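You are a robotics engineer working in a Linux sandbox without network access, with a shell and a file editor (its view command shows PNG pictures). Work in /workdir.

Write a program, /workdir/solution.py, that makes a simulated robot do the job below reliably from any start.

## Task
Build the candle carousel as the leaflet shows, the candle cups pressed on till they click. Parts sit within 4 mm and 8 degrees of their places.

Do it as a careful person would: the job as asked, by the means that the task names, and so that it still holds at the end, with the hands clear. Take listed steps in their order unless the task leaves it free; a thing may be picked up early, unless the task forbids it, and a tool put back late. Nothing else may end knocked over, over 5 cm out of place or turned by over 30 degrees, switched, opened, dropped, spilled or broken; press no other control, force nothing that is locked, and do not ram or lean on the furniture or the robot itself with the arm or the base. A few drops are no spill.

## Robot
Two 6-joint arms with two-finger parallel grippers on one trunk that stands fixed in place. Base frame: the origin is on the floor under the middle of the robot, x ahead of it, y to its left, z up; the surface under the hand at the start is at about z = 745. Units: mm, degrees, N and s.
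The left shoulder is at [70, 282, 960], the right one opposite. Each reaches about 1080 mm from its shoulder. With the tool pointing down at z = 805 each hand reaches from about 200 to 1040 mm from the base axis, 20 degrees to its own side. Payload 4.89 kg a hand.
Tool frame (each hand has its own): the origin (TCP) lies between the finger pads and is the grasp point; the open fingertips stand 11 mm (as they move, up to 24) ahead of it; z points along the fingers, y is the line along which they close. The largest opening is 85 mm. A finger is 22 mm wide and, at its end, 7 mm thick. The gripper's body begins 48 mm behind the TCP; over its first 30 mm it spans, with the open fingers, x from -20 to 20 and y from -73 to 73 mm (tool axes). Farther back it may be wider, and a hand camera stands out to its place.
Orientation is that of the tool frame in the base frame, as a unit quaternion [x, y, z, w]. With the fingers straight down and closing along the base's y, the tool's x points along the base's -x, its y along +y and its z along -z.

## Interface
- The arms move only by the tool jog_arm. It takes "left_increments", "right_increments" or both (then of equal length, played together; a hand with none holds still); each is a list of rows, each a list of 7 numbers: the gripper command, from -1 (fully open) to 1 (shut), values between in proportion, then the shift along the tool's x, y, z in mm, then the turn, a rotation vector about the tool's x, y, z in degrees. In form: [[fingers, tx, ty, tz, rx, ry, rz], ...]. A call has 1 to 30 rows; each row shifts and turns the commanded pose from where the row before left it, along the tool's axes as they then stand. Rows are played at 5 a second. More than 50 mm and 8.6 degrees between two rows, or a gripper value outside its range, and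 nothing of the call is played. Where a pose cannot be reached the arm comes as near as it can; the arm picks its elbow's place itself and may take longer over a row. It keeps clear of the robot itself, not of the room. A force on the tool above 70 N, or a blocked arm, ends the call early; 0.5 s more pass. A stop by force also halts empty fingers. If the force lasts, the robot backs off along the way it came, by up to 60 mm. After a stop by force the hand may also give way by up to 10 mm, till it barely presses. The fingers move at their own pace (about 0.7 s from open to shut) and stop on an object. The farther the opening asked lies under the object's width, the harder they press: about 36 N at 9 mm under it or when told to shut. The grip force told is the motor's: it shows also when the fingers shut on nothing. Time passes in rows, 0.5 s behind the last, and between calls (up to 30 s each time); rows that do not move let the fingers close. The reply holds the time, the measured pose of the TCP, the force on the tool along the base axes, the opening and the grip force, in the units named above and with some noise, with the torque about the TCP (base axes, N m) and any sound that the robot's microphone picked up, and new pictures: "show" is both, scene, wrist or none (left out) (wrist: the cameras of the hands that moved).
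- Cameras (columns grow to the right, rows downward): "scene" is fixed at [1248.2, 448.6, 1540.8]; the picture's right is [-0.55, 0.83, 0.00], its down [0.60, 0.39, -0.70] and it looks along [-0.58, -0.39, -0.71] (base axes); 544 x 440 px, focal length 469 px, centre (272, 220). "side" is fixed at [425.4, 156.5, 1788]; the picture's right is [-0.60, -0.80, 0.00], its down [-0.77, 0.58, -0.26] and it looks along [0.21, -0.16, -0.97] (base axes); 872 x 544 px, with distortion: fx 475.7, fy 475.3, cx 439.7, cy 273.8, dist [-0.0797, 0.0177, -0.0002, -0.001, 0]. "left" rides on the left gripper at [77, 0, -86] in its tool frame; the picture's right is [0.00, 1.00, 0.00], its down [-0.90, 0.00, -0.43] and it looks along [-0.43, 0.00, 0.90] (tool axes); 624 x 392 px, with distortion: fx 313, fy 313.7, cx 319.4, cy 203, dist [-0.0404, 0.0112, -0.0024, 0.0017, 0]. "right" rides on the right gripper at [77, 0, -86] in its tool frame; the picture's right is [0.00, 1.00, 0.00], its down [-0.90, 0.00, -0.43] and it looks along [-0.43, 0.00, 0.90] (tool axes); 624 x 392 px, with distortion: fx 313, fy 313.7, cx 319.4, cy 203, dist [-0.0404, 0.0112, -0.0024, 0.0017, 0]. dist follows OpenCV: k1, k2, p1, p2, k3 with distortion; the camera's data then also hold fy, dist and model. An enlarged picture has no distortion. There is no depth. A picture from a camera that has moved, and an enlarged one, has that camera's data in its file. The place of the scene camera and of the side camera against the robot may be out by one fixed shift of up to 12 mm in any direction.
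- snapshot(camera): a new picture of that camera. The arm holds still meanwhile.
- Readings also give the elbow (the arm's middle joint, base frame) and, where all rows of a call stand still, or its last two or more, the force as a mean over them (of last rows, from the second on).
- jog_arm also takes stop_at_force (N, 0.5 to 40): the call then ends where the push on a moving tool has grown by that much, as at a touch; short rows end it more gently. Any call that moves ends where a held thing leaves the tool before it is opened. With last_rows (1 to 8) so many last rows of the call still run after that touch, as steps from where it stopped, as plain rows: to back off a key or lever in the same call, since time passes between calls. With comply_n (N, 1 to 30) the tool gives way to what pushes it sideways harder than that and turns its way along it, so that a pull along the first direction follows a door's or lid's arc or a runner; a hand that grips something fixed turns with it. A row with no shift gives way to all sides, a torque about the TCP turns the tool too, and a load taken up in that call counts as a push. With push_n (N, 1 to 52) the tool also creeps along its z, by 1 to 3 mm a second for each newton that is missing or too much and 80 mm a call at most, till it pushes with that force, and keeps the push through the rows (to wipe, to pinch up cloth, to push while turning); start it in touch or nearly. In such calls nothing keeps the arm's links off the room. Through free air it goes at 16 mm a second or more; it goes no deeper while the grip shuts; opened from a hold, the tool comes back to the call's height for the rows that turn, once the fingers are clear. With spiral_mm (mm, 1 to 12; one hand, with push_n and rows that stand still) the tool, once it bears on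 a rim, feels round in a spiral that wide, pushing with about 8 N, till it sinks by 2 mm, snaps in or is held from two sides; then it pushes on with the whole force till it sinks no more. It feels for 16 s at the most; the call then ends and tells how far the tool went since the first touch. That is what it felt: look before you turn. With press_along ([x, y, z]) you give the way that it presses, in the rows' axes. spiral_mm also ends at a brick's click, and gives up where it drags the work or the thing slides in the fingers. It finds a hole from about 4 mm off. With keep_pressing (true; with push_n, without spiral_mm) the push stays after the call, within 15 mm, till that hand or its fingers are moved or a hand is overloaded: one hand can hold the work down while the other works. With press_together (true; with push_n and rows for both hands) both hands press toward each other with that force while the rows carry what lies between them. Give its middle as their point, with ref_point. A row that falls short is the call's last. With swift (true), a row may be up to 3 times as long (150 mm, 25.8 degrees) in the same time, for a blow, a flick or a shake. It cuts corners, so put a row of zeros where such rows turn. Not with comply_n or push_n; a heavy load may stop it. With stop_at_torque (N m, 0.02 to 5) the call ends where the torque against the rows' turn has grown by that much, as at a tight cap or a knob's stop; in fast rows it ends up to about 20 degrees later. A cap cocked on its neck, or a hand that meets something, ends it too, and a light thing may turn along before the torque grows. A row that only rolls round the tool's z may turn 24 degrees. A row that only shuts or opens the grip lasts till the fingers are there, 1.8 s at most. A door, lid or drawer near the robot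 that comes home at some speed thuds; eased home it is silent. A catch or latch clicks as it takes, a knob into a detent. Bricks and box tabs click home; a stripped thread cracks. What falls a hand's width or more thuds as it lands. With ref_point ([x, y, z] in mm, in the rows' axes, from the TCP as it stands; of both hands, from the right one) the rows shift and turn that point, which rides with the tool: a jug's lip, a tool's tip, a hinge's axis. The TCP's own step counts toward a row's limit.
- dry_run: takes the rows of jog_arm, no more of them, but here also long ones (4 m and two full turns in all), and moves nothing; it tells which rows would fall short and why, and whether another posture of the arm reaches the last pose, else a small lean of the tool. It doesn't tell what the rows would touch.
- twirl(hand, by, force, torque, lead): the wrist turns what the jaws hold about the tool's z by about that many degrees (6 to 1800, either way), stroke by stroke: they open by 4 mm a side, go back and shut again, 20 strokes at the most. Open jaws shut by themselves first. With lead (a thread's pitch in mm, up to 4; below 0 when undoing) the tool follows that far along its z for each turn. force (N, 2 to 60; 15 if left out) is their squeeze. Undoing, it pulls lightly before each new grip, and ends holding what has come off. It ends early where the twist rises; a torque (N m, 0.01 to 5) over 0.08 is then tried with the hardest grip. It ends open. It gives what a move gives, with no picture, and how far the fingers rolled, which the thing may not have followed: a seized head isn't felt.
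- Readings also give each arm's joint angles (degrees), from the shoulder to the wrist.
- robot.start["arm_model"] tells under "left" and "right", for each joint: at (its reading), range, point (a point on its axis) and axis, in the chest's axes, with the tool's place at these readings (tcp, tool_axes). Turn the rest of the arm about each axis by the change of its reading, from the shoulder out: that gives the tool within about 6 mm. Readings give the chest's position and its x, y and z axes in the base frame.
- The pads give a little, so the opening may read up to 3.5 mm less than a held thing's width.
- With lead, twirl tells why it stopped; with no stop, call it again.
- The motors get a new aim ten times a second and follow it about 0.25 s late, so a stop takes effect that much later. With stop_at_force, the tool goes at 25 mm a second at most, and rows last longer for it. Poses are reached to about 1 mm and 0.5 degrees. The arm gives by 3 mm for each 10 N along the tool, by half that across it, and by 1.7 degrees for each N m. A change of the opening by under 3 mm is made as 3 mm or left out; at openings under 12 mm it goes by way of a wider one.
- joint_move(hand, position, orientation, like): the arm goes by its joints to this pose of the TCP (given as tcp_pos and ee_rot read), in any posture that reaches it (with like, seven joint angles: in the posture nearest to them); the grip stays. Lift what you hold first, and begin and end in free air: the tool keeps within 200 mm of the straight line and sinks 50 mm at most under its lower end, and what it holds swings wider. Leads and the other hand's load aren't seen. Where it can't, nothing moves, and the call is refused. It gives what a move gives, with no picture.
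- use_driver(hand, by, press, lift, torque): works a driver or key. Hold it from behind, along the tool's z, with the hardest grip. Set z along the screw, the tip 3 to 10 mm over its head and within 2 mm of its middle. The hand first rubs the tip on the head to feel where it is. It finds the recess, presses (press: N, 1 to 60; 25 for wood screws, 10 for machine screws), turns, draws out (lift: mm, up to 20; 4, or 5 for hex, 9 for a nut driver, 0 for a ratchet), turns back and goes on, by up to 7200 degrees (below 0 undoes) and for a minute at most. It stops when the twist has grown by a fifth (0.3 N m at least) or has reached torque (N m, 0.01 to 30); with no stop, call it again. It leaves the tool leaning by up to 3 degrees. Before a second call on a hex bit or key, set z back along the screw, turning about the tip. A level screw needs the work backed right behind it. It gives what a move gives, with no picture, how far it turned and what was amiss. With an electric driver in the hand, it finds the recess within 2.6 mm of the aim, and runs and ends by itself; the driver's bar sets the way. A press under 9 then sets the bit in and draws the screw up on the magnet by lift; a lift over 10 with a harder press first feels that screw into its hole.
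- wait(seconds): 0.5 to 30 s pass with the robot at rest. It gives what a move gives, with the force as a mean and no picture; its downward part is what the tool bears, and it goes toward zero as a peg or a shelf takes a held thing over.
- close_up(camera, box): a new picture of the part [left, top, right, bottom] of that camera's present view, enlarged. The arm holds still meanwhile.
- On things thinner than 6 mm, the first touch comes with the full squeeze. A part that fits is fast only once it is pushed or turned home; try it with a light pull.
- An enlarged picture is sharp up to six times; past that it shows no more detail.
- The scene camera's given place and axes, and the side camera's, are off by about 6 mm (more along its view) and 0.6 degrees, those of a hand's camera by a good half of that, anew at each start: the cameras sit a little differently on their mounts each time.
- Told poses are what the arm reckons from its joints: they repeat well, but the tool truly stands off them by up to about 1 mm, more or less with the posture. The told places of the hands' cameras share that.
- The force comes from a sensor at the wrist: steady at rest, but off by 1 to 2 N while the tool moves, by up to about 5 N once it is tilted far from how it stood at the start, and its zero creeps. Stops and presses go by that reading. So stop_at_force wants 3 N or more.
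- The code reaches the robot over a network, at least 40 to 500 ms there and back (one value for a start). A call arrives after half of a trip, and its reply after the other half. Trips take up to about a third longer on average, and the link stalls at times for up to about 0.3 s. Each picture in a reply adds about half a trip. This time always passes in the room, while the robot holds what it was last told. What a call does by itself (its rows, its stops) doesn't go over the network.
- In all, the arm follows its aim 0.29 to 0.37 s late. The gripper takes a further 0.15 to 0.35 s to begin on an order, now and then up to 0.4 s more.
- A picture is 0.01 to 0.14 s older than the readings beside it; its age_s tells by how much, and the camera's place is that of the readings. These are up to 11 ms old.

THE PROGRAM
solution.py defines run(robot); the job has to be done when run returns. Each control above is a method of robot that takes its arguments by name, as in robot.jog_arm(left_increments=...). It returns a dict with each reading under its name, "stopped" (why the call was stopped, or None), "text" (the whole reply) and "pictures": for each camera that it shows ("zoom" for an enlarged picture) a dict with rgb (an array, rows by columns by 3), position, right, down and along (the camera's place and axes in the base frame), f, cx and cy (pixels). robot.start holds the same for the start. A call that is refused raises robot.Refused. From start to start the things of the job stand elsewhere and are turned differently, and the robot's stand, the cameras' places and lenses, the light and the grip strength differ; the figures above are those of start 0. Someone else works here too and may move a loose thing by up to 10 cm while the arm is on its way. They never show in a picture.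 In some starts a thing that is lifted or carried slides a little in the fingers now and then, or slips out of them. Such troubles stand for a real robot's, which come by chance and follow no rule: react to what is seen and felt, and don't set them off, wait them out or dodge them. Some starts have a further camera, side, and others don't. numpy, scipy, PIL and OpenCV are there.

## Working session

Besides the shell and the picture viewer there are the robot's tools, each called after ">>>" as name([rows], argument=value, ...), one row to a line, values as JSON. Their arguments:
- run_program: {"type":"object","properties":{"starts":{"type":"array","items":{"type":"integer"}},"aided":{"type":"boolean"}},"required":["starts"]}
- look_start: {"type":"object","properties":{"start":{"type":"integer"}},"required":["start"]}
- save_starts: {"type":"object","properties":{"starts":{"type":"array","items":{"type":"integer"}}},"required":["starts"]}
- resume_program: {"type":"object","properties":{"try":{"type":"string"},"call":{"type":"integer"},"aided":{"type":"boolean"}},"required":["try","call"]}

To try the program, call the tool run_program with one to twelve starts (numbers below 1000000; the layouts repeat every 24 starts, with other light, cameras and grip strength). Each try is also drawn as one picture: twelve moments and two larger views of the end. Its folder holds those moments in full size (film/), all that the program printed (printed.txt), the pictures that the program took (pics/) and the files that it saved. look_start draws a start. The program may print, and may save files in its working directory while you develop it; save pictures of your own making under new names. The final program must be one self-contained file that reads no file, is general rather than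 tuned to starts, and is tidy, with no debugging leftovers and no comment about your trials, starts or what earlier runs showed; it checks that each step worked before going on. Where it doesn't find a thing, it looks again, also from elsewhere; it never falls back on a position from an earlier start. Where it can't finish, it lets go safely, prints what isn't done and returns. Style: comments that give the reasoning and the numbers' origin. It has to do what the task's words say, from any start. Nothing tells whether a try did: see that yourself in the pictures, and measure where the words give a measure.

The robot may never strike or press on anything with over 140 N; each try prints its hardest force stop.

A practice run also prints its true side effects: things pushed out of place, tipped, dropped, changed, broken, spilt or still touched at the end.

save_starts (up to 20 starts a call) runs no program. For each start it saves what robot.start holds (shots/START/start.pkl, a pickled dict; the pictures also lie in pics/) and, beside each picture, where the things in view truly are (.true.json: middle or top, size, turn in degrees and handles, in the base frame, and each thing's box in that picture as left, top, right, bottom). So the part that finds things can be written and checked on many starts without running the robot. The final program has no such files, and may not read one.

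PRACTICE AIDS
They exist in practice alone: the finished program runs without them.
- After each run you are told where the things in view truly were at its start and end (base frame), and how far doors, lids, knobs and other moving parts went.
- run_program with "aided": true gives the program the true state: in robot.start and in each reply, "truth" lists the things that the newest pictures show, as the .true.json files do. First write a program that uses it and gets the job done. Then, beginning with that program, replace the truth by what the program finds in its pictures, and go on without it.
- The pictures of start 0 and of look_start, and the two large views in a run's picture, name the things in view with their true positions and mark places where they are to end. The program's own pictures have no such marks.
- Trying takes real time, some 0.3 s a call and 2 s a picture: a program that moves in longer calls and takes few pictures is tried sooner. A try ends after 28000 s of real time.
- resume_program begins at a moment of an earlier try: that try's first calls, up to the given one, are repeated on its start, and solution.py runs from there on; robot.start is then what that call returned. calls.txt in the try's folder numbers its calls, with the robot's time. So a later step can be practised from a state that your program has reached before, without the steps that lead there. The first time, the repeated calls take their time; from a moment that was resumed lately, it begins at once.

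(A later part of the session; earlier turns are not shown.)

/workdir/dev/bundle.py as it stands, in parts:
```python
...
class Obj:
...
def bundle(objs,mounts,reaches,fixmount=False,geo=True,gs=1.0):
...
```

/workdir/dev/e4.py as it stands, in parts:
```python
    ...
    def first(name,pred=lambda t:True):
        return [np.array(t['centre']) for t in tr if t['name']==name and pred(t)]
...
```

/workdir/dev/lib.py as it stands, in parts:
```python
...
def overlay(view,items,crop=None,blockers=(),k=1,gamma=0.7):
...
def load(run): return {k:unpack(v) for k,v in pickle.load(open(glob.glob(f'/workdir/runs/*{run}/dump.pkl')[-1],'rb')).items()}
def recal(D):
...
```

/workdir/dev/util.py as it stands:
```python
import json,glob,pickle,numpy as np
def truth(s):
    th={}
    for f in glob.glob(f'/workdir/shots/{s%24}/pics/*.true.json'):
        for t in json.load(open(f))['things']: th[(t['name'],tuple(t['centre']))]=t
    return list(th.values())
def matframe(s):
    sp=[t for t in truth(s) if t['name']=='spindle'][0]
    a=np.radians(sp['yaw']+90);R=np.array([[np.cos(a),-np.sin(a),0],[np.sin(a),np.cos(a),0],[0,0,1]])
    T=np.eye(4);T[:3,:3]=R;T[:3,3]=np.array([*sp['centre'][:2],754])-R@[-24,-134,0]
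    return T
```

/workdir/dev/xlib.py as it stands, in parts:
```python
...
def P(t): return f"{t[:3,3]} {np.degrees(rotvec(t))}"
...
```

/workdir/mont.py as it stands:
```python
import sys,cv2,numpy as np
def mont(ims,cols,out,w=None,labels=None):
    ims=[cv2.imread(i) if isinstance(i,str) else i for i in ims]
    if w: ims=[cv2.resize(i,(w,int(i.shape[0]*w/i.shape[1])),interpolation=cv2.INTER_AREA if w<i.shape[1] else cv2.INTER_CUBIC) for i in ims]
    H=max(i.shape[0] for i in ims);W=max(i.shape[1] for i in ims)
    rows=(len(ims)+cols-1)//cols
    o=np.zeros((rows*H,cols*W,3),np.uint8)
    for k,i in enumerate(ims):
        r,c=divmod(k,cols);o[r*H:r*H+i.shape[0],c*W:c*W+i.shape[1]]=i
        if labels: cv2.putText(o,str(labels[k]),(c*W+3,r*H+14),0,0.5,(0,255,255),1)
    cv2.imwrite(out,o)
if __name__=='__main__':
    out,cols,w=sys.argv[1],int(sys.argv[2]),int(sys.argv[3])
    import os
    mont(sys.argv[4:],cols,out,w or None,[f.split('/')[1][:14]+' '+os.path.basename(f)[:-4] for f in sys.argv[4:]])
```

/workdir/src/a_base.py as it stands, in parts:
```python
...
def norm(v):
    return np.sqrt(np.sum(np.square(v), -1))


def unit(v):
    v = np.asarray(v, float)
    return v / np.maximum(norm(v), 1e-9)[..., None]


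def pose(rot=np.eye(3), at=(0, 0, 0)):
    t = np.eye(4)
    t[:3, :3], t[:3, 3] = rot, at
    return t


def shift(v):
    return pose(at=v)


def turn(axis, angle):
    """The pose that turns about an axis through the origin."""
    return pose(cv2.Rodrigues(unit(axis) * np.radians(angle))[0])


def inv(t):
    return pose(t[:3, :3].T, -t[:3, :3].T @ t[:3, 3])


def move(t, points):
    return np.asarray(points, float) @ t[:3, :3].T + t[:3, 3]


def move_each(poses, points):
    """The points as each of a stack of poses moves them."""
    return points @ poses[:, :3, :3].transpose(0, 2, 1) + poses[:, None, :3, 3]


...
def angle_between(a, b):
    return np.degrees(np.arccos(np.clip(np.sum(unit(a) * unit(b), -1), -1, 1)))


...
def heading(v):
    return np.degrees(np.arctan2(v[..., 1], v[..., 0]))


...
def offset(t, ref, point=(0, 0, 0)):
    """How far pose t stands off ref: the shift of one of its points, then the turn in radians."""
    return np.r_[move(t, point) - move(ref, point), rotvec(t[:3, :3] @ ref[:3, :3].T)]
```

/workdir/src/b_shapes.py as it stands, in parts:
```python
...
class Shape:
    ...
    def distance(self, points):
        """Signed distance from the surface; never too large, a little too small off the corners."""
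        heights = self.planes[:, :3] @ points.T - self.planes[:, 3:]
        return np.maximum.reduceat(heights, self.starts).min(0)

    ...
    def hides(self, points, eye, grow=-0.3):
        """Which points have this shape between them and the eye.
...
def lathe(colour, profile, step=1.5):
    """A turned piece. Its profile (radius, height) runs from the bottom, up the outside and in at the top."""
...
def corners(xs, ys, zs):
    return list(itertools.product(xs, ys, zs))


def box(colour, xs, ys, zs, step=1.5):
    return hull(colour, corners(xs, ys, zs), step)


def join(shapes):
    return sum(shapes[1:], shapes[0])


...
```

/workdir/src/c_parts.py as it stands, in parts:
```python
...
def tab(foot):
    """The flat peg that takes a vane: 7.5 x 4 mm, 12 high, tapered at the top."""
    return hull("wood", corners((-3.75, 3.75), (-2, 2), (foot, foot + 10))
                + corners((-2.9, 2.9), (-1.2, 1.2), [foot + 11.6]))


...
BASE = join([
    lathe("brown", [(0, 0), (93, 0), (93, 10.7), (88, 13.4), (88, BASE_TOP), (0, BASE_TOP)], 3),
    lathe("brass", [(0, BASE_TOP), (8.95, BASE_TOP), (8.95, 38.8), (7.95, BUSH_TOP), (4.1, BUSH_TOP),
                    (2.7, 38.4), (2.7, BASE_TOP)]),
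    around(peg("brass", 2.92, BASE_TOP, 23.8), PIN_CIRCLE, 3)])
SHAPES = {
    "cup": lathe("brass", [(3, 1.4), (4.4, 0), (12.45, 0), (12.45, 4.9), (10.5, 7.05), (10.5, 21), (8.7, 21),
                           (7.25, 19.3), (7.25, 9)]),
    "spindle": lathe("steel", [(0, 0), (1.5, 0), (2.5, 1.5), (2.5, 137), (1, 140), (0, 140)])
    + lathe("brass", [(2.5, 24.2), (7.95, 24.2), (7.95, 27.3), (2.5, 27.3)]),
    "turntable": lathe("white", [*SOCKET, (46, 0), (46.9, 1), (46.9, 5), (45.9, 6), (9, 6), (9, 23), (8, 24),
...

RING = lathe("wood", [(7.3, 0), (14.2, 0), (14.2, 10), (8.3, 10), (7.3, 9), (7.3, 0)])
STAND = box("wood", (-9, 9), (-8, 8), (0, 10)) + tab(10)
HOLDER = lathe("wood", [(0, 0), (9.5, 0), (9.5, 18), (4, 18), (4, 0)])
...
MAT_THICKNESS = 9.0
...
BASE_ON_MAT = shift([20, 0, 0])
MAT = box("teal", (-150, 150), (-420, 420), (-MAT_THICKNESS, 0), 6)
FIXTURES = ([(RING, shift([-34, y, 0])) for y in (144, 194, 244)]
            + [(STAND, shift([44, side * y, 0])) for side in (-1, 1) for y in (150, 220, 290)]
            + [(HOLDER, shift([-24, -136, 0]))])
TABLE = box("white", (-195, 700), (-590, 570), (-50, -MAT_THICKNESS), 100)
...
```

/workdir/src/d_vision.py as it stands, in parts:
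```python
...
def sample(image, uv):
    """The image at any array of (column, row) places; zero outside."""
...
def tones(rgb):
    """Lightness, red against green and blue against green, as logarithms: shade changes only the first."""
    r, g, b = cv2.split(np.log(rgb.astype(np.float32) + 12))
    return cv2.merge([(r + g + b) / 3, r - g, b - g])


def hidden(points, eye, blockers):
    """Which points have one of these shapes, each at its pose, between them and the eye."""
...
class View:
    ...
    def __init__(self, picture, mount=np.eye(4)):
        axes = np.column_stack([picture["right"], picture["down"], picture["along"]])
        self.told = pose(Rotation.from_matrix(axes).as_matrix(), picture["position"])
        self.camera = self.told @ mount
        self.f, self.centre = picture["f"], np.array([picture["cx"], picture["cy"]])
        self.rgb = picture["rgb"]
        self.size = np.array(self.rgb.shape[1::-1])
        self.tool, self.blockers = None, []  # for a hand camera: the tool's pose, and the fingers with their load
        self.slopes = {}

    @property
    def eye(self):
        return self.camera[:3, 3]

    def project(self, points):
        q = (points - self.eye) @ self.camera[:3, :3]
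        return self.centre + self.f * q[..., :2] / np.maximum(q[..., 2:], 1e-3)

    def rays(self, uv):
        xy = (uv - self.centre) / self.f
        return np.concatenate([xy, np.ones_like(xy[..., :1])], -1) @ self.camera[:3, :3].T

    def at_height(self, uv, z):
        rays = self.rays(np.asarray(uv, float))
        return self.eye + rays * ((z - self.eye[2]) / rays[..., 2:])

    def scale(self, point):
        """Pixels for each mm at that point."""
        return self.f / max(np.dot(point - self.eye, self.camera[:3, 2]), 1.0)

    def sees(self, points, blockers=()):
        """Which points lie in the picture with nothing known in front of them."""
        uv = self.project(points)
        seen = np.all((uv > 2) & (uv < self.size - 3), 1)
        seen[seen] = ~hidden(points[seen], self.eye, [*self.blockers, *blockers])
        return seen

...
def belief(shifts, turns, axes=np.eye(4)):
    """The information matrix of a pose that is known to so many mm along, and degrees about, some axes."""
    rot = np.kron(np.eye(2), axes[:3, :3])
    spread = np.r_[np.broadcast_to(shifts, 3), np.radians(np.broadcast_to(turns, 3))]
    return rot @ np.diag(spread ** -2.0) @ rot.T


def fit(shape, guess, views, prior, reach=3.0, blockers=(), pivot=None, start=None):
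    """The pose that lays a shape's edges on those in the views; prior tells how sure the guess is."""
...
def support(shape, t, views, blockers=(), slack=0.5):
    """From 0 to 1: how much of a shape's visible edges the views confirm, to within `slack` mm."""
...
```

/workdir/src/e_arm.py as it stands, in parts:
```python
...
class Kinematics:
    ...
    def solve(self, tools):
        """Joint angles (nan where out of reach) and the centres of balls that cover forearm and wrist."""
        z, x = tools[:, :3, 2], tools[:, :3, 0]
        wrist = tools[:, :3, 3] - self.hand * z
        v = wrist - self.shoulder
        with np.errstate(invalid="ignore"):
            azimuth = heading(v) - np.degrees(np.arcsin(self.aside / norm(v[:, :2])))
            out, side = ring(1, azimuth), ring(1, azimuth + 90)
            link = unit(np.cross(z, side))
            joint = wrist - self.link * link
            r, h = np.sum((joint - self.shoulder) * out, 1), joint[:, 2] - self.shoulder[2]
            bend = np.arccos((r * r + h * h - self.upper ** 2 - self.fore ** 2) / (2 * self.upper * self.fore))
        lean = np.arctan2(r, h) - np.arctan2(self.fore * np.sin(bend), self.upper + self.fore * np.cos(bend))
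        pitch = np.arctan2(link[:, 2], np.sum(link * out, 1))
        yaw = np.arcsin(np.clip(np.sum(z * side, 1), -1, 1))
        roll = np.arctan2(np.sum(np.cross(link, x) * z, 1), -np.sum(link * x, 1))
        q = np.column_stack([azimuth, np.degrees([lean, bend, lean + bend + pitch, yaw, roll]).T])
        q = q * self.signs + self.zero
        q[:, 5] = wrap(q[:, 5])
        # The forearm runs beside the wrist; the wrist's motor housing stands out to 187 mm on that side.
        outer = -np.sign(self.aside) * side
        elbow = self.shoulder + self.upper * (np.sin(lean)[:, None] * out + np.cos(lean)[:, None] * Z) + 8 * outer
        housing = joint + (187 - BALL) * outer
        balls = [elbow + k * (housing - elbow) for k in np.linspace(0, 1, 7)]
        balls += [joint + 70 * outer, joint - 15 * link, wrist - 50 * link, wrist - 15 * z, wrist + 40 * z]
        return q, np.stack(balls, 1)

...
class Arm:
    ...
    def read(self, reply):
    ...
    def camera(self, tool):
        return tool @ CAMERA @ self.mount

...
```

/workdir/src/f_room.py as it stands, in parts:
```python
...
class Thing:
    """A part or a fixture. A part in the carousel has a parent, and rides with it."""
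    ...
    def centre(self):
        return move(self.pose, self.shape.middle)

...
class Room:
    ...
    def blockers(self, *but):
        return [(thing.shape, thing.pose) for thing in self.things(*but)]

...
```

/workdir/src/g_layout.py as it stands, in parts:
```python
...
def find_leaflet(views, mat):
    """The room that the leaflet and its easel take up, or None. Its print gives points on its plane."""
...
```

```bash
cd /workdir && grep -hE "mount|STOP|leaflet" runs/013_*/log.txt | cut -c1-130; cd dev && cat >> lib.py <<'E'
KIND={'chime candle':'candle','fir tree':'tree','fan hub':'hub','fan vane':'vane','finial':'finial','spindle':'spindle','turntable':'turntable'}
RUNS=[96,100,102,106,110,111,113,114,117]
E
cat > t5.py <<'E'
from lib import *
import collections
C=collections.defaultdict(list);F=[]
for s in RUNS:
    D=recal(load(f'start{s}'));vs=sum(D['tiles'],[]);T=matframe(s)
    mat=fit(MAT,T,vs,belief((3,3,1),(.05,.05,.5)),4)
    refs=[]
    for v in vs:
        v.t=tones(cv2.GaussianBlur(v.rgb,(0,0),.8));p=move(mat,MAT.skin[MAT.skin[:,5]>.9,:3]);p=p[v.sees(p,[(BASE,D['base'])])]
        v.ref=np.median(sample(v.t,v.project(p)),0) if len(p)>60 else None
        if v.ref is not None: refs.append(v.ref)
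    refs=np.array(refs);print(s,'mat',offset(mat,T)*[1,1,1,57,57,57],'base',move(inv(mat),D['base'][:3,3]),'ref',refs[:8].mean(0),refs[:8].std(0),refs[-8:].mean(0))
    items=[(BASE,D['base'])]
    fx=[]
    for S,t in FIXTURES:
        t=mat@t;near=[v for v in vs if v.sees(t[None,:3,3]).all()];t=fit(S,t,near,belief((4,4,.3),(.1,.1,5)),5);fx.append([*move(inv(mat),t[:3,3])[:2],support(S,t,near)]);items.append((S,t))
    F.append(fx)
    for o in truth(s):
        k=KIND[o['name']];S=SHAPES[k]
        if k=='vane' and abs(o['tilt']-27)<2: t=shift(o['centre'])@turn(Z,o['yaw'])@turn(X,-27)@shift(-S.middle)
        elif k!='vane' and o['tilt']<2: t=shift(o['centre'])@turn(Z,o['yaw']+60*(k in('hub','turntable')))@shift(-S.middle+[0,0,3*(k=='candle')])
        else: continue
        near=[v for v in vs if v.sees(np.array([o['centre']])).all()];t=fit(S,t,near,belief(3,3),4)
        if support(S,t,near)>.6: items.append((S,t))
    g=np.array(corners(np.arange(-180,260,10),np.arange(-520,520,10),[-9.]));g=g[((np.abs(g[:,0])>165)|(np.abs(g[:,1])>435))&(g[:,0]<175)]
    for v in vs:
        if v.ref is None: continue
        for S,t in items+[(MAT,mat)]:
            p=move(t,S.skin[:,:3]);n=S.skin[:,3:]@t[:3,:3].T;c=np.sum(unit(v.eye-p)*n,1);k=(c>.35)&(np.random.rand(len(c))<c)
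            k[k]=v.sees(p[k],[x for x in items if x[1] is not t]);
            if k.any(): k[k]=~S.hides(S.skin[k,:3],move(inv(t),v.eye))
            if not k.any(): continue
            x=sample(v.t,v.project(p[k]))-v.ref
            for name in set(S.paint[k]): C[name+('/'+[kk for kk in SHAPES if SHAPES[kk] is S][0] if any(S is z for z in SHAPES.values()) else '')].append(x[S.paint[k]==name])
        p=move(mat,g);p=p[v.sees(p,items)]
        if len(p): C['table'].append(sample(v.t,v.project(p))-v.ref)
print(np.median(F,0))
for k in sorted(C):
    x=np.vstack(C[k]);print('%-16s %6d'%(k,len(x)),*[np.percentile(x[:,i],[3,16,50,84,97]) for i in range(3)])
pickle.dump({k:np.vstack(v) for k,v in C.items()},open('/workdir/tmp/col.pkl','wb'))
E
python3 t5.py
```

```text
mount left [ 1.49  2.97 -8.89] [0.21 0.   0.06] base [810.74  -9.89 755.08] [ 0.   -0.   -0.08] sup 0.82 0.4
leaflet -212.06697050007875
mount right [-0.9  -3.66 -3.24] [0.6  0.06 0.16] base [809.54 -10.11 754.01] [ 0.02  0.01 -0.12] sup 0.83 0.4
mount left [1.07 3.02 0.49] [-0.06  0.38  0.13] base [809.27  -9.23 754.88] [ 0.01 -0.    0.06] sup 0.79 0.4
leaflet -207.8517886449322
mount right [-0.01 -0.92 -0.32] [-0.01  0.06 -0.06] base [810.46  -9.81 754.64] [0.01 0.   0.04] sup 0.78 0.4
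mount left [ 0.61 -0.17 -2.09] [ 0.13 -0.24 -0.16] base [808.81 -10.82 755.31] [-0.04  0.07 -0.03] sup 0.83 0.4
leaflet -216.4439809663442
mount right [-0.1  -0.22  0.57] [0.03 0.05 0.28] base [810.46 -10.34 754.61] [-0.05  0.06 -0.01] sup 0.86 0.4
mount left [0.48 2.36 0.11] [-0.07  0.23 -0.06] base [810.14 -10.25 755.45] [-0.03  0.01 -0.04] sup 0.86 0.3
leaflet -202.60429222643674
mount right [ 1.79 -0.59  0.74] [0.13 0.23 0.05] base [810.75  -9.85 753.88] [-0.04 -0.02  0.31] sup 0.85 0.4
mount left [0.23 1.1  4.17] [ 0.09  0.   -0.31] base [808.99  -9.5  754.12] [ 0.03  0.04 -0.05] sup 0.83 0.4
leaflet -316.5622347831897
STOP [ 377.2  429.8 1050.4] F [-0.1  1.1  1.2] w 0.0 sq 35.3 | left hand out of reach, approached as far as the arm can: ro
mount right [-0.98  0.77  1.78] [0.04 0.   0.39] base [810.18  -9.82 753.81] [0.04 0.03 0.07] sup 0.83 0.3
mount left [0.38 2.77 3.  ] [-0.11 -0.29 -0.25] base [810.58  -9.73 755.07] [-0.01 -0.01 -0.05] sup 0.85 0.4
leaflet -214.82012622479672
mount right [-0.24 -1.93  5.81] [-0.25 -0.41  0.18] base [809.96 -10.45 753.8 ] [-0.02 -0.   -0.01] sup 0.84 0.4
96 mat [-0.4  -0.91 -1.23  0.03  0.05  0.05] base [20.29  0.93  1.18] ref [ 4.6  -0.19 -0.03] [0.05 0.01 0.  ] [ 4.62 -0.22 -0.02]
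100 mat [ 0.6  -0.25 -0.17  0.05  0.05 -0.05] base [20.38 -0.07 -0.09] ref [ 4.61 -0.27 -0.02] [0.03 0.01 0.02] [ 4.67 -0.24 -0.04]
102 mat [-0.24 -1.04  0.14  0.04 -0.03 -0.06] base [20.33  0.43  0.49] ref [ 4.52 -0.21 -0.03] [0.05 0.01 0.01] [ 4.52 -0.2  -0.04]
106 mat [ 0.61 -0.16 -0.93  0.12  0.05 -0.13] base [18.94  0.1   0.91] ref [ 4.43 -0.24 -0.01] [0.05 0.01 0.  ] [ 4.48 -0.2  -0.05]
110 mat [-0.26  0.21 -0.66  0.08  0.03  0.13] base [20.72 -0.07  1.26] ref [ 4.6  -0.25 -0.02] [0.05 0.01 0.01] [ 4.61 -0.23 -0.04]
111 mat [ 0.18 -1.13 -0.74 -0.   -0.    0.1 ] base [20.3   0.76  1.31] ref [ 4.58 -0.26 -0.01] [0.03 0.01 0.01] [ 4.49 -0.23 -0.03]
113 mat [ 0.71 -0.32 -0.38  0.09  0.01 -0.02] base [20.06  0.48  0.2 ] ref [ 4.54 -0.21 -0.03] [0.06 0.01 0.01] [ 4.53 -0.21 -0.17]
114 mat [-0.15 -0.03 -1.39  0.05  0.04  0.04] base [20.32  0.2   1.25] ref [ 4.55 -0.3   0.03] [0.02 0.01 0.  ] [ 4.38 -0.28  0.01]
117 mat [ 0.26 -0.31 -0.29  0.19  0.05 -0.04] base [19.7  -0.12  0.08] ref [ 4.57 -0.29  0.01] [0.04 0.01 0.  ] [ 4.56 -0.24 -0.01]
[[ -35.82  142.68    0.3 ]
 [ -35.81  192.44    0.29]
 [ -35.85  242.54    0.28]
 [  45.11 -149.77    0.69]
 [  45.   -219.88    0.67]
 [  45.04 -289.88    0.66]
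 [  44.87  149.97    0.68]
 [  44.93  220.19    0.67]
 [  44.95  290.17    0.67]
 [ -25.18 -134.78    0.69]]
beige/vane        25059 [-0.01  0.46  0.71  0.77  0.81] [0.28 0.32 0.34 0.36 0.38] [-0.12 -0.08 -0.06 -0.04 -0.03]
brass              4525 [-0.94 -0.77  0.04  0.33  0.66] [0.32 0.44 0.51 0.74 0.8 ] [-1.04 -0.87 -0.61 -0.43 -0.23]
brass/finial       2139 [-0.83 -0.68 -0.22  0.06  0.55] [0.12 0.23 0.41 0.49 0.53] [-0.84 -0.74 -0.64 -0.41 -0.18]
brass/hub           403 [-0.95 -0.52  0.1   0.4   0.81] [0.26 0.4  0.48 0.61 0.73] [-0.82 -0.62 -0.52 -0.42 -0.08]
brass/spindle       652 [-0.61 -0.31  0.06  0.48  0.92] [0.24 0.35 0.43 0.47 0.5 ] [-0.72 -0.65 -0.57 -0.43 -0.27]
brown             35259 [-0.71 -0.11  0.02  0.16  0.28] [0.41 0.48 0.52 0.55 0.57] [-0.23 -0.19 -0.15 -0.08 -0.02]
brown/hub         11748 [-0.84 -0.28 -0.12  0.07  0.23] [0.37 0.43 0.5  0.54 0.57] [-0.24 -0.17 -0.11 -0.03  0.01]
green/tree         5515 [-0.72 -0.5  -0.3  -0.18  0.01] [-0.15 -0.12 -0.09 -0.04  0.11] [-0.25 -0.23 -0.21 -0.17 -0.08]
red/candle         4364 [-1.02 -0.73 -0.43 -0.1   0.27] [0.48 0.82 1.15 1.29 1.33] [-0.05 -0.03 -0.    0.02  0.04]
steel/spindle      1741 [-0.53 -0.26 -0.12  0.08  0.57] [0.04 0.12 0.24 0.33 0.49] [-0.59 -0.12 -0.02  0.01  0.05]
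table             30743 [0.27 0.46 0.62 0.71 0.79] [0.25 0.27 0.29 0.32 0.36] [-0.07 -0.02  0.02  0.03  0.05]
teal              61764 [-0.3  -0.11 -0.    0.08  0.66] [-0.04 -0.02 -0.    0.04  0.34] [-0.08 -0.02  0.    0.01  0.03]
white/candle        744 [-0.02  0.16  0.42  0.63  0.74] [0.04 0.14 0.29 0.47 0.69] [-0.02 -0.    0.01  0.03  0.04]
wood              26387 [-0.72 -0.42  0.02  0.43  0.62] [0.01 0.23 0.44 0.48 0.53] [-0.32 -0.26 -0.19 -0.06  0.02]
wood/hub           1601 [-0.64 -0.49  0.11  0.43  0.55] [0.4  0.44 0.49 0.56 0.58] [-0.34 -0.29 -0.22 -0.17 -0.12]
wood/tree           670 [-0.8  -0.67 -0.52 -0.36 -0.18] [0.12 0.27 0.39 0.46 0.49] [-0.29 -0.26 -0.23 -0.18 -0.07]
```

```bash
cd /workdir && grep -B3 -A3 STOP runs/013_*/log.txt | cut -c1-200; cd dev && cat > t6.py <<'E'
from bundle import *
def ringf(ro=14.2,ri=7.4,h=10): return lathe('wood',[(ri,0),(ro,0),(ro,h),(ri,h),(ri,0)],1)
def standf(a=9,b=8,h=10): return box('wood',(-a,a),(-b,b),(0,h),1)+tab(h)
def holderf(r=9.5,h=18): return lathe('wood',[(0,0),(r,0),(r,h),(4,h),(4,0)],1)
ims=[]
for s in (96,110,113):
    D=recal(load(f'start{s}'));vs=sum(D['tiles'],[])+D['cal','left'][0]+D['cal','right'][0];mat=shift([*D['base'][:2,3],754.4])@inv(BASE_ON_MAT)
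    for v in vs: v.told=v.camera
    objs=[]
    for mk,p in ((ringf,(-35,143)),(standf,(45,150)),(holderf,(-25,-135))):
        t=mat@shift([*p,0]);near=sorted([v for v in vs if v.sees(t[None,:3,3]).all()],key=lambda v:-v.scale(t[:3,3]))[:9]
        best=None
        for h0 in ((6,8,10,12) if mk is not holderf else (18,)):
            o=Obj(mk,t.copy(),[('a',v) for v in near],prior=((3,3,.05),(.05,.05,3)));o.P['h']=h0
            bundle([o],{'a':np.eye(4)},[4,3,2,2,1.5,1,1,.7,.7],True,gs=2);sp=support(mk(**o.P),o.t,near)
            if best is None or sp>best[0]: best=(sp,o)
        o=best[1];print(s,mk.__name__,move(inv(mat),o.t[:3,3]),{k:round(v,2) for k,v in o.P.items()},'%.2f'%best[0])
        if s==96:
            for v in near[:3]:
                c=v.project(o.t[:3,3]+8*Z).astype(int)*3;im=overlay(v,[(mk(**o.P),o.t)],k=3);ims.append(im[max(0,c[1]-150):c[1]+150,max(0,c[0]-150):c[0]+150])
mont(ims,5,'/workdir/tmp/a.png')
E
python3 t6.py
```

```text
runs/013_start114/log.txt-outlooks 2 0.0
runs/013_start114/log.txt-travel left 8 rows True 1.7s
runs/013_start114/log.txt-travel left 17 rows False 2.2s
runs/013_start114/log.txt:STOP [ 377.2  429.8 1050.4] F [-0.1  1.1  1.2] w 0.0 sq 35.3 | left hand out of reach, approached as far as the arm can: ro
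runs/013_start114/log.txt-outlooks 2 0.0
runs/013_start114/log.txt-travel left 10 rows True 1.9s
runs/013_start114/log.txt-travel left 5 rows True 1.2s
96 ringf [-35.97 141.87  -0.03] {'ro': 14.56, 'ri': 7.14, 'h': 9.88} 0.31
96 standf [ 44.44 149.14   0.04] {'a': 9.07, 'b': 8.1, 'h': 9.12} 0.79
96 holderf [ -25.43 -135.13    0.04] {'r': 9.62, 'h': 17.42} 0.76
110 ringf [-35.66 141.35  -0.03] {'ro': 13.06, 'ri': 8.86, 'h': 8.09} 0.28
110 standf [ 44.07 150.39   0.04] {'a': 9.06, 'b': 7.86, 'h': 9.42} 0.61
110 holderf [ -25.36 -135.03    0.01] {'r': 9.62, 'h': 17.64} 0.78
113 ringf [-35.41 142.62  -0.02] {'ro': 14.73, 'ri': 6.35, 'h': 11.19} 0.29
113 standf [ 44.56 149.55   0.05] {'a': 9.01, 'b': 7.97, 'h': 9.45} 0.81
113 holderf [ -25.23 -135.3     0.05] {'r': 9.56, 'h': 17.79} 0.77
```

View /workdir/tmp/a.png

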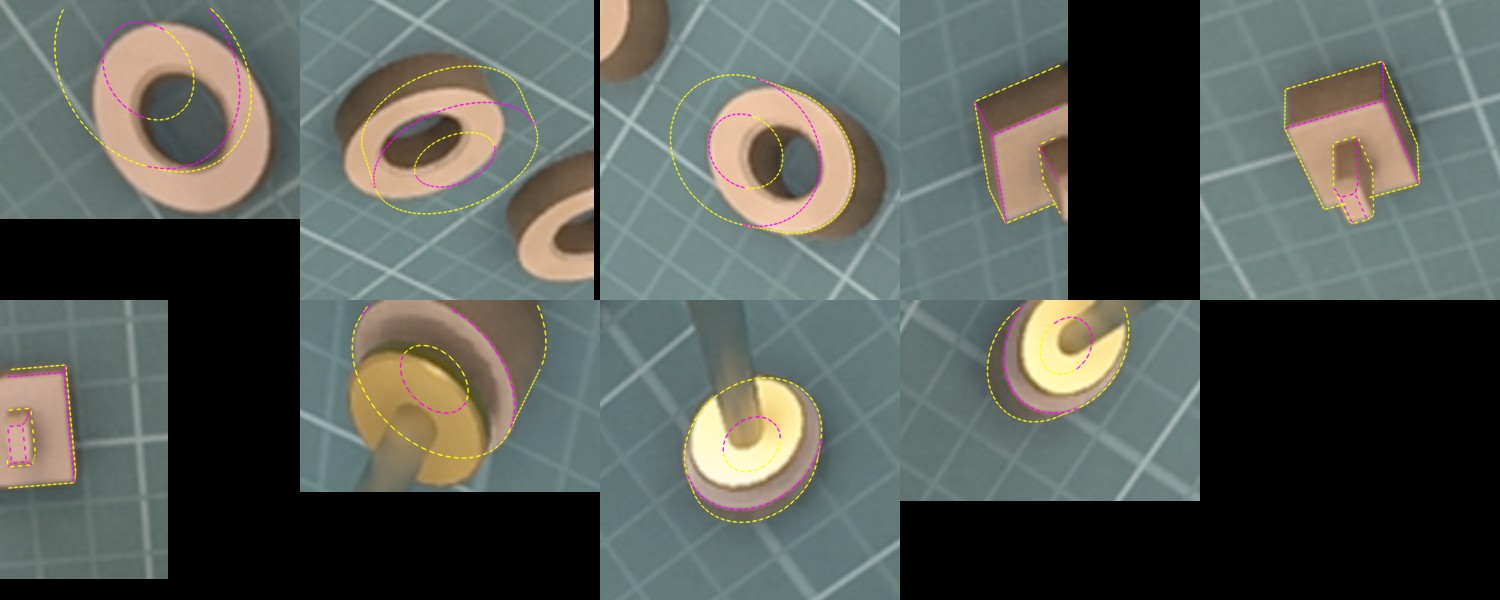

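```bash
cd /workdir && python3 - <<'E'
p='src/c_parts.py';s=open(p).read()
s=s.replace("shift([-34, y, 0])) for y in (144, 194, 244)","shift([-30, y, 0])) for y in (150, 200, 250)").replace("shift([44, side","shift([45, side").replace("shift([-24, -136, 0])","shift([-25, -135, 0])")
s=s.replace("(7.25, 19.3), (7.25, 9)])","(7.25, 19.3), (7.25, 9), (0, 9)])")
open(p,'w').write(s)
p='src/e_arm.py';s=open(p).read()
s=s.replace("""        v = wrist - self.shoulder
""","""        v = wrist - self.shoulder
        v[norm(v[:, :2]) < 260] = np.nan  # Nearer than this, the arm has to swing too fast to follow.
""")
open(p,'w').write(s)
E
cd dev && sed -i 's/(ringf,(-35,143))/(ringf,(-30,150))/' t6.py && python3 t6.py | grep ring
python3 - <<'E'
s=open('t5.py').read()
s=s.replace("    items=[(BASE,D['base'])]\n","""    items=[(BASE,D['base'])];mat=shift([*D['base'][:2,3],754.4])@turn(Z,heading(T[:3,0]))@inv(BASE_ON_MAT)
    g=np.array(corners(np.arange(-180,175,8),np.arange(-520,520,8),[-9.]));g=move(mat,g[((np.abs(g[:,0])>165)|(np.abs(g[:,1])>435))])
    for h in ('left','right'):
        if ('cal',h) not in D: continue
        mine=[v for v in vs if np.allclose(v.told@D['cal',h][2],v.camera,atol=1e-6)]
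        w=np.median(np.vstack([sample(v.t,v.project(g[v.sees(g)])) for v in mine if v.sees(g).any()]),0)
        m=np.median([v.ref for v in mine if v.ref is not None],0);print('   ',h,len(mine),'white',w,'mat-white',m-w)
        for v in mine: v.ref=w
""").replace("print(np.median(F,0))","").replace("print(s,'mat'","0 and print(s,'mat'")
open('t5.py','w').write(s)
E
python3 t5.py
```

```text
96 ringf [-31.95 150.44   0.01] {'ro': 14.01, 'ri': 9.83, 'h': 9.01} 0.14
110 ringf [-29.75 148.39  -0.01] {'ro': 16.41, 'ri': 7.75, 'h': 9.24} 0.17
113 ringf [-31.19 150.31   0.  ] {'ro': 14.01, 'ri': 9.5, 'h': 8.18} 0.15
    left 12 white [ 5.22  0.1  -0.01] mat-white [-0.63 -0.29 -0.02]
    right 12 white [ 5.25  0.07 -0.  ] mat-white [-0.61 -0.29 -0.01]
    left 6 white [5.24 0.02 0.01] mat-white [-0.64 -0.29 -0.02]
    right 16 white [ 5.31  0.05 -0.02] mat-white [-0.62 -0.29 -0.02]
    right 24 white [ 5.22  0.08 -0.01] mat-white [-0.67 -0.29 -0.02]
    left 12 white [5.04 0.05 0.01] mat-white [-0.59 -0.29 -0.02]
    right 12 white [ 5.11  0.08 -0.03] mat-white [-0.61 -0.29 -0.01]
    left 12 white [5.19 0.05 0.  ] mat-white [-0.61 -0.29 -0.02]
    right 12 white [ 5.27  0.06 -0.02] mat-white [-0.61 -0.3  -0.01]
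    left 12 white [5.17 0.03 0.01] mat-white [-0.59 -0.3  -0.02]
    right 12 white [ 5.14  0.06 -0.01] mat-white [-0.63 -0.29 -0.01]
    left 12 white [ 5.16  0.07 -0.01] mat-white [-0.62 -0.29 -0.02]
    right 12 white [ 5.13  0.08 -0.16] mat-white [-0.58 -0.29 -0.02]
    left 11 white [ 5.16 -0.    0.04] mat-white [-0.61 -0.29 -0.02]
    right 12 white [5.02 0.01 0.03] mat-white [-0.57 -0.3  -0.01]
    left 12 white [5.18 0.01 0.03] mat-white [-0.62 -0.3  -0.02]
    right 12 white [ 5.19  0.05 -0.  ] mat-white [-0.6  -0.3  -0.01]
beige/vane        24982 [-0.62 -0.18  0.07  0.17  0.24] [-0.02  0.03  0.05  0.07  0.1 ] [-0.15 -0.11 -0.08 -0.06 -0.05]
brass              4523 [-1.56 -1.38 -0.58 -0.31 -0.01] [0.04 0.16 0.21 0.45 0.51] [-1.06 -0.89 -0.63 -0.45 -0.26]
brass/finial       2205 [-1.44 -1.28 -0.82 -0.52 -0.06] [-0.18 -0.07  0.12  0.2   0.23] [-0.84 -0.75 -0.65 -0.42 -0.2 ]
brass/hub           387 [-1.53 -1.19 -0.49 -0.13  0.3 ] [-0.04  0.11  0.19  0.32  0.44] [-0.87 -0.63 -0.53 -0.43 -0.09]
brass/spindle       668 [-1.24 -0.94 -0.57 -0.23  0.23] [-0.05  0.05  0.14  0.18  0.2 ] [-0.74 -0.66 -0.59 -0.44 -0.29]
brown             35345 [-1.32 -0.74 -0.59 -0.48 -0.37] [0.12 0.19 0.23 0.26 0.28] [-0.25 -0.21 -0.16 -0.11 -0.05]
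brown/hub         11697 [-1.43 -0.87 -0.69 -0.5  -0.31] [0.08 0.13 0.21 0.24 0.27] [-0.25 -0.19 -0.13 -0.04  0.  ]
green/tree         5549 [-1.32 -1.11 -0.91 -0.78 -0.59] [-0.44 -0.41 -0.38 -0.33 -0.18] [-0.26 -0.24 -0.22 -0.19 -0.1 ]
red/candle         4335 [-1.6  -1.33 -1.03 -0.72 -0.37] [0.2  0.54 0.86 1.   1.04] [-0.06 -0.04 -0.02  0.    0.02]
steel/spindle      1640 [-1.05 -0.87 -0.71 -0.51 -0.02] [-0.26 -0.17 -0.05  0.03  0.19] [-0.59 -0.12 -0.03 -0.    0.03]
table             30510 [-0.34 -0.15  0.    0.09  0.17] [-0.03 -0.01 -0.    0.03  0.07] [-0.08 -0.04  0.    0.01  0.02]
teal              61462 [-0.98 -0.76 -0.62 -0.51  0.02] [-0.33 -0.31 -0.29 -0.25  0.05] [-0.11 -0.04 -0.02 -0.    0.01]
white/candle        745 [-0.64 -0.47 -0.21 -0.    0.13] [-0.25 -0.15 -0.01  0.19  0.4 ] [-0.05 -0.02 -0.    0.01  0.02]
wood              26417 [-1.28 -0.98 -0.58 -0.19  0.03] [-0.31 -0.25  0.14  0.19  0.24] [-0.33 -0.27 -0.2  -0.03  0.  ]
wood/hub           1568 [-1.22 -1.08 -0.46 -0.14 -0.02] [0.11 0.15 0.2  0.26 0.29] [-0.36 -0.31 -0.24 -0.18 -0.14]
wood/tree           686 [-1.4  -1.26 -1.12 -0.96 -0.77] [-0.18 -0.04  0.1   0.16  0.19] [-0.3  -0.28 -0.25 -0.19 -0.08]
```

```bash
cd /workdir/dev && cat > t7.py <<'E'
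from lib import *
for s in (96,113):
    D=recal(load(f'start{s}'));vs=sum(D['tiles'],[])+D['cal','left'][0];mat=shift([*D['base'][:2,3],754.4])@inv(BASE_ON_MAT)
    for y0 in (143,193,243):
        near=sorted([v for v in vs if v.sees(move(mat,[[-35,y0,0]])).all()],key=lambda v:-v.scale(move(mat,[-35,y0,0])))[:4]
        c=[fit(RING,mat@shift([x,y0+y,0]),near,belief((4,4,.3),.1),4) for x in (-45,-40,-35) for y in (-10,-5,0,5)]
        t=max(c,key=lambda t:support(RING,t,near));print(move(inv(mat),t[:3,3]),support(RING,t,near))
E
python3 t7.py
```

```text
[-35.75 134.11   0.04] 0.8141244371410788
[-35.58 184.19   0.06] 0.8529889954380083
[-35.52 234.17  -0.04] 0.8306445379042914
[-35.46 134.52   0.59] 0.803871166137891
[-35.39 184.26   0.51] 0.8409510004225622
[-35.38 234.36   0.51] 0.8133902665892203
```

```bash
cd /workdir && python3 - <<'E'
p='src/c_parts.py';s=open(p).read()
s=s.replace("shift([-30, y, 0])) for y in (150, 200, 250)","shift([-35, y, 0])) for y in (135, 185, 235)")
s=s.replace('''RING = lathe''','''KIT = {"cup": 3, "spindle": 1, "turntable": 1, "tree": 3, "candle": 3, "hub": 1, "vane": 6, "finial": 1}

RING = lathe''')
open(p,'w').write(s)
p='src/d_vision.py';s=open(p).read()
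s=s.replace('''        self.slopes = {}
''','''        self.tint = np.zeros(3)  # the mat's tones, as this camera gives them
        self.slopes = {}
''')
open(p,'w').write(s)
E
cat > src/h_find.py <<'E'


# ---------------------------------------------------------------------------------------------
# Finding loose parts: colour proposes, edges decide.
# ---------------------------------------------------------------------------------------------

# Each paint's tones less the mat's, and their spread over light and shade, as measured on the parts.
# Taking off the mat's tones takes off the camera's brightness and colour cast.
PAINTS = {"teal": ((0, 0, 0), (0.35, 0.04, 0.04)),
          "white": ((0.58, 0.295, 0.012), (0.28, 0.03, 0.032)),
          "beige": ((0.55, 0.34, -0.075), (0.4, 0.035, 0.03)),
          "brass": ((-0.05, 0.43, -0.65), (0.6, 0.2, 0.19)),
          "brown": ((-0.05, 0.5, -0.125), (0.3, 0.055, 0.06)),
          "wood": ((-0.05, 0.44, -0.22), (0.45, 0.075, 0.05)),
          "green": ((-0.32, -0.085, -0.205), (0.25, 0.05, 0.04)),
          "red": ((-0.4, 1.1, 0), (0.4, 0.24, 0.06)),
          "steel": ((-0.1, 0.22, -0.02), (0.3, 0.08, 0.05))}
TELLING_PAINT = {"cup": "brass", "spindle": "brass", "turntable": "white", "tree": "green", "candle": "red",
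                 "hub": "brown", "vane": "beige", "finial": "brass"}

# The ways in which each part comes to rest. A vane looks nearly the same upside down, which is told apart
# from close by; it lies on its blade, leans on something, or stands on the end of its block.
ON_END = turn(Y, -90)
RESTS = {kind: [turn(Y, tilt) for tilt in tilts] for kind, tilts in
         {"cup": (0, 97, 180), "spindle": (0, 92.7), "turntable": (0,), "tree": (0, 95), "candle": (0, 90),
          "hub": (0,), "finial": (0, 92)}.items()}
RESTS["vane"] = [turn(X, -27), turn(X, 33), turn(X, 93), ON_END]


def mat_tint(views, mat, blockers):
    """The mat's tones in the pictures of one camera."""
    points = move(mat, MAT.skin[MAT.skin[:, 5] > 0.9, :3])
    return np.median(np.vstack([sample(tones(view.rgb), view.project(points[view.sees(points, blockers)]))
                                for view in views]), 0)


class Evidence:
    """For one view: how much more each pixel looks like a paint than like what is known to be there."""

    def __init__(self, view, room, known):
        self.view, self.maps = view, {}
        self.tones = tones(cv2.pyrDown(view.rgb)) - view.tint.astype(np.float32)
        rows, columns = (np.arange(0, n, 2) for n in self.tones.shape[:2])
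        uv = 2.0 * np.stack(np.meshgrid(columns, rows), -1).reshape(-1, 2) + 1
        floor = view.at_height(uv, room.mat[2, 3] - MAT_THICKNESS)

        def mask(inside):
            """Enlarged to the size of the tones, and grown a little, as no outline is exact."""
            grown = cv2.dilate(inside.reshape(len(rows), -1).astype(np.uint8), np.ones((3, 3)))
            return np.kron(grown, np.ones((2, 2), np.float32))[:len(self.tones), :self.tones.shape[1]]

        local = move(inv(room.mat), floor)
        on_mat = hidden(floor, view.eye, [(MAT, room.mat)])
        beyond = np.any((local < TABLE.low) | (local > TABLE.high), 1, where=[True, True, False]) | (view.rays(uv)[:, 2] > 0)
        self.counts = 1 - mask(hidden(floor, view.eye, [*view.blockers, (room.leaflet, np.eye(4))]))
        self.backdrop = np.maximum.reduce([self.likeness("teal") * mask(on_mat), self.likeness("white") * mask(~on_mat),
                                           0.3 + 0.4 * mask(beyond)])
        for shape, t in known:
            covered = hidden(floor, view.eye, [(shape, t)])
            if covered.any():
                own = np.maximum.reduce([self.likeness(paint) for paint in set(shape.paint)])
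                self.backdrop = np.maximum(self.backdrop, own * mask(covered))

    def likeness(self, paint):
        mean, spread = np.float32(PAINTS[paint])
        return 1 / (1 + (np.square((self.tones - mean) / spread).sum(-1) / 6) ** 2)

    def at(self, paint, points):
        """The evidence at these points, from -1 to 1, and 1 where the view can tell at all."""
        if paint not in self.maps:
            self.maps[paint] = cv2.merge([(self.likeness(paint) - self.backdrop) * self.counts, self.counts])
        return sample(self.maps[paint], self.view.project(points) / 2)


class Sighting:
    """A part at a pose, with the share of its edges and of its colour that the views confirm."""

    def __init__(self, kind, t, edges, colour):
        self.kind, self.pose, self.edges, self.colour = kind, t, edges, colour
        self.centre = move(t, SHAPES[kind].middle)
        self.score = edges + 0.5 * colour

    def __bool__(self):
        return bool(self.edges > 0.5 and self.score > 0.75)


def overlap(shape, t, other, other_pose):
    """Whether two shapes would have to be well inside one another."""
    if norm(move(t, shape.middle) - move(other_pose, other.middle)) > shape.radius + other.radius:
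        return False
    return any(np.mean(a.distance(move(between_them, b.skin[:, :3])) < 1) > 0.3
               for a, b, between_them in ((shape, other, inv(t) @ other_pose), (other, shape, inv(other_pose) @ t)))


class Finder:
    """Looks through some views for parts; the things in `but` are not taken as known."""

    def __init__(self, room, views, but=()):
        self.room, self.views, self.known = room, views, room.blockers(*but)
        self.evidence = functools.lru_cache(None)(lambda view: Evidence(view, room, self.known))
        self.random = np.random.default_rng(1)

    def best_views(self, point):
        near = point + np.array(corners((-12, 12), (-12, 12), (-6, 6)))
        merits = [view.sees(near).mean() ** 2 * view.scale(point) for view in self.views]
        return [self.views[k] for k in np.argsort(merits)[::-1][:4] if merits[k] > 0]

    def colour(self, shape, poses, views):
        """For each pose: the evidence for the shape's paints, summed over its picture, and its mean."""
        every = len(shape.skin) // 130 + 1
        skin, paints = shape.skin[::every], shape.paint[::every]
        points, normals = move_each(poses, skin[:, :3]), skin[:, 3:] @ poses[:, :3, :3].transpose(0, 2, 1)
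        total = np.zeros((len(poses), 2))
        for view in views:
            facing = np.maximum(np.einsum("ijk,ik->ij", normals, unit(view.eye - points[:, 0])), 0)
            for paint in set(paints):
                own = paints == paint
                total += np.einsum("ij,ijk->ik", facing[:, own], self.evidence(view).at(paint, points[:, own]))
        return total[:, 0], total[:, 0] / np.maximum(total[:, 1], 3)

    def judge(self, kind, t, views=None):
        shape = SHAPES[kind]
        views = self.best_views(move(t, shape.middle)) if views is None else views
        return Sighting(kind, t, support(shape, t, views, self.known), self.colour(shape, t[None], views)[1][0])

    def seeds(self, paint, low, high):
        """Places where the views agree on a paint, the clearest first, in a box of the mat's frame."""
        xs, ys = np.arange(low[0], high[0], 3.0), np.arange(low[1], high[1], 3.0)
        # Parts on the table, on the mat, on a stand or the base, on the turntable and on the hub.
        heights = [z for z in (-2, 7, 16, 26, 58, 152) if low[2] <= z <= high[2]]
        points = move(self.room.mat, np.stack(np.meshgrid(xs, ys, heights, indexing="ij"), -1))
        total = sum(self.evidence(view).at(paint, points) for view in self.views)
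        layers = total[..., 0] / np.maximum(total[..., 1], 1.6) * (points[..., 2] > self.room.floor(points))
        layers = cv2.GaussianBlur(layers.astype(np.float32), (0, 0), 1.2).reshape(layers.shape)
        strength, points = layers.ravel(), points.reshape(-1, 3)
        order = np.flatnonzero(strength > 0.2)
        order = order[np.argsort(-strength[order])]
        while len(order):
            yield points[order[0]]
            order = order[norm((points[order] - points[order[0]]) * [1, 1, 0.3]) > 14]

    def guess(self, kind, rest, seed, views):
        """The pose near one way of resting that covers the most colour round a seed, by trial and selection."""
        shape, random = SHAPES[kind], self.random
        own = shape.skin[shape.paint == TELLING_PAINT[kind], :3]
        poses = np.tile(rest, (900, 1, 1))
        poses[:, :3, :3] = Rotation.from_euler("z", random.uniform(0, 2 * np.pi, (900, 1))).as_matrix() @ rest[:3, :3]
        poses[:, :3, 3] = seed - np.einsum("ijk,ik->ij", poses[:, :3, :3], own[random.integers(len(own), size=900)])
        for size in (4, 3, 2.5, 2, 1.5, 1, 0.7, 0):
            feet = move_each(poses, shape.corners[::len(shape.corners) // 60 + 1])
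            gap = (feet[..., 2] - self.room.floor(feet)).min(1)
            poses[:, 2, 3] -= np.minimum(gap, 0)
            askew = angle_between(poses[:, 2, :3], rest[2, :3])
            merit = self.colour(shape, poses, views)[0]
            merit -= np.abs(merit) * (0.05 * (askew / 25) ** 2 + 0.002 * np.clip(gap, 0, 20))
            poses = poses[np.tile(np.argsort(-merit)[:10], 18)]
            steps = random.normal(size=(len(poses), 6)) * size * np.r_[1, 1, 0.7, np.array([1, 1, 1.5]) / max(shape.radius, 25)]
            steps[:10] = 0
            middles = move_each(poses, shape.middle[None])[:, 0]
            poses[:, :3, :3] = Rotation.from_rotvec(steps[:, 3:]).as_matrix() @ poses[:, :3, :3]
            poses[:, :3, 3] = middles + steps[:, :3] - poses[:, :3, :3] @ shape.middle
        return poses[0]

    def refine(self, kind, t, views, reach=3.0):
        """A pose fitted to the edges. The pegs of a disc are tried all round first."""
        shape = SHAPES[kind]
        t = fit(shape, t, views, belief(3, 8), reach, self.known)
        if kind in PEG_PERIOD:
            turns = [t @ turn(Z, a) for a in np.arange(0, PEG_PERIOD[kind], 3)]
            t = max(turns, key=lambda t: support(shape, t, views, self.known, 1.0))
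            t = fit(shape, t, views, belief(2, 3), 1.5, self.known)
        return self.judge(kind, t, views)

    def explain(self, kinds, seed):
        """Sightings of these kinds at a seed."""
        views = self.best_views(seed)
        guesses = [(kind, self.guess(kind, rest, seed, views)) for kind in kinds for rest in RESTS[kind]]
        covers = [self.colour(SHAPES[kind], t[None], views)[1][0] for kind, t in guesses]
        return [self.refine(kind, t, views) for (kind, t), cover in zip(guesses, covers) if cover > max(0.2, 0.6 * max(covers))]

    def find(self, wanted, low, high):
        """The best sightings in a box of the mat's frame; `wanted` tells how many of each kind at most."""
        seen = []
        for paint in sorted({TELLING_PAINT[kind] for kind in wanted}):
            kinds = [kind for kind in KIT if TELLING_PAINT[kind] == paint]
            fresh = (seed for seed in self.seeds(paint, low, high) if not any(
                s.edges > 0.65 and SHAPES[s.kind].distance(move(inv(s.pose), seed[None]))[0] < 9 for s in seen))
            for seed in itertools.islice(fresh, 4 + 2 * sum(wanted.get(kind, 0) for kind in kinds)):
                seen += filter(None, self.explain(kinds, seed))
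        chosen = []
        for s in sorted(seen, key=lambda s: -s.score):
            taken = self.known + [(SHAPES[c.kind], c.pose) for c in chosen]
            if (sum(c.kind == s.kind for c in chosen) < wanted.get(s.kind, 0)
                    and not any(overlap(SHAPES[s.kind], s.pose, *other) for other in taken)):
                chosen.append(s)
        return chosen
E
python3 - <<'E'
p='/workdir/src/c_parts.py';s=open(p).read()
s=s.replace('''
RING = lathe''','''PEG_PERIOD = {"turntable": 120, "hub": 60}

RING = lathe''',1)
open(p,'w').write(s)
E
cd dev && cat >> lib.py <<'E'
def scene(s):
    D=recal(load(f'start{s}'));vs=sum(D['tiles'],[]);T=matframe(s)
    mat=shift([*D['base'][:2,3],754.4])@turn(Z,heading(T[:3,0]))@inv(BASE_ON_MAT)
    room=Room([],mat);room.parts.append(Thing('base',BASE,D['base']));room.leaflet=find_leaflet(D['leaf'],mat)
    for h in ('left','right'):
        if ('cal',h) in D:
            tint=mat_tint(D['cal',h][0],mat,room.blockers())
            for v in vs+D['cal',h][0]:
                if np.allclose(v.told@D['cal',h][2],v.camera,atol=1e-6): v.tint=tint
    return room,vs,D
def tcentre(kind,t): return move(t,SHAPES[kind].middle-[0,0,3*(kind=='candle')])
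def compare(s,found):
    tr=truth(s);out=[]
    for o in tr:
        k=KIND[o['name']];c=[f for f in found if f.kind==k];f=min(c,key=lambda f:norm(tcentre(k,f.pose)-o['centre']),default=None)
        d=norm(tcentre(k,f.pose)-o['centre']) if f is not None else 999
        if d>10: out.append(f"MISSING {k} {o['centre']} tilt {o['tilt']}");continue
        tilt=angle_between(f.pose[:3,2],Z);dt=min(abs(tilt-o['tilt']),abs(180-tilt-o['tilt']) if k=='vane' else 999)
        if d>2.5 or dt>5 or f.edges<.65: out.append(f"poor {k} d {d:.1f} tilt {tilt:.0f}/{o['tilt']} e {f.edges:.2f} c {f.colour:.2f}")
    out.append('cups '+' '.join(f"({angle_between(f.pose[:3,2],Z):.0f}deg z{f.centre[2]:.0f} e{f.edges:.2f} c{f.colour:.2f})" for f in found if f.kind=='cup'))
    return out
E
cat > t8.py <<'E'
from lib import *
for s in map(int,sys.argv[1:]):
    room,vs,D=scene(s);t0=time.time();F=Finder(room,vs)
    found=F.find(KIT,(-195,-530,-5),(260,500,30))
    print('==',s,len(found),'%.1fs'%(time.time()-t0),'min colour %.2f'%min(f.colour for f in found));print('\n'.join('   '+x for x in compare(s,found)))
    pickle.dump([(f.kind,f.pose,f.edges,f.colour) for f in found],open(f'/workdir/tmp/found{s}.pkl','wb'))
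E
python3 t8.py 96 110
```

```text
== 96 17 28.8s min colour 0.20
   poor tree d 0.5 tilt 2/0 e 0.62 c 0.31
   MISSING tree [885.0, -389.0, 778.0] tilt 0
   MISSING vane [864.0, -231.0, 771.0] tilt 3
   cups (2deg z765 e0.77 c0.63) (92deg z757 e0.63 c0.58) (4deg z765 e0.66 c0.44)
== 110 17 19.7s min colour 0.15
   poor spindle d 2.6 tilt 2/1 e 0.75 c 0.15
   MISSING tree [708.0, -279.0, 778.0] tilt 0
   MISSING vane [864.0, 210.0, 771.0] tilt 2
   poor finial d 0.7 tilt 89/88 e 0.62 c 0.61
   cups (1deg z766 e0.78 c0.57) (2deg z766 e0.76 c0.59) (1deg z765 e0.76 c0.58)
```

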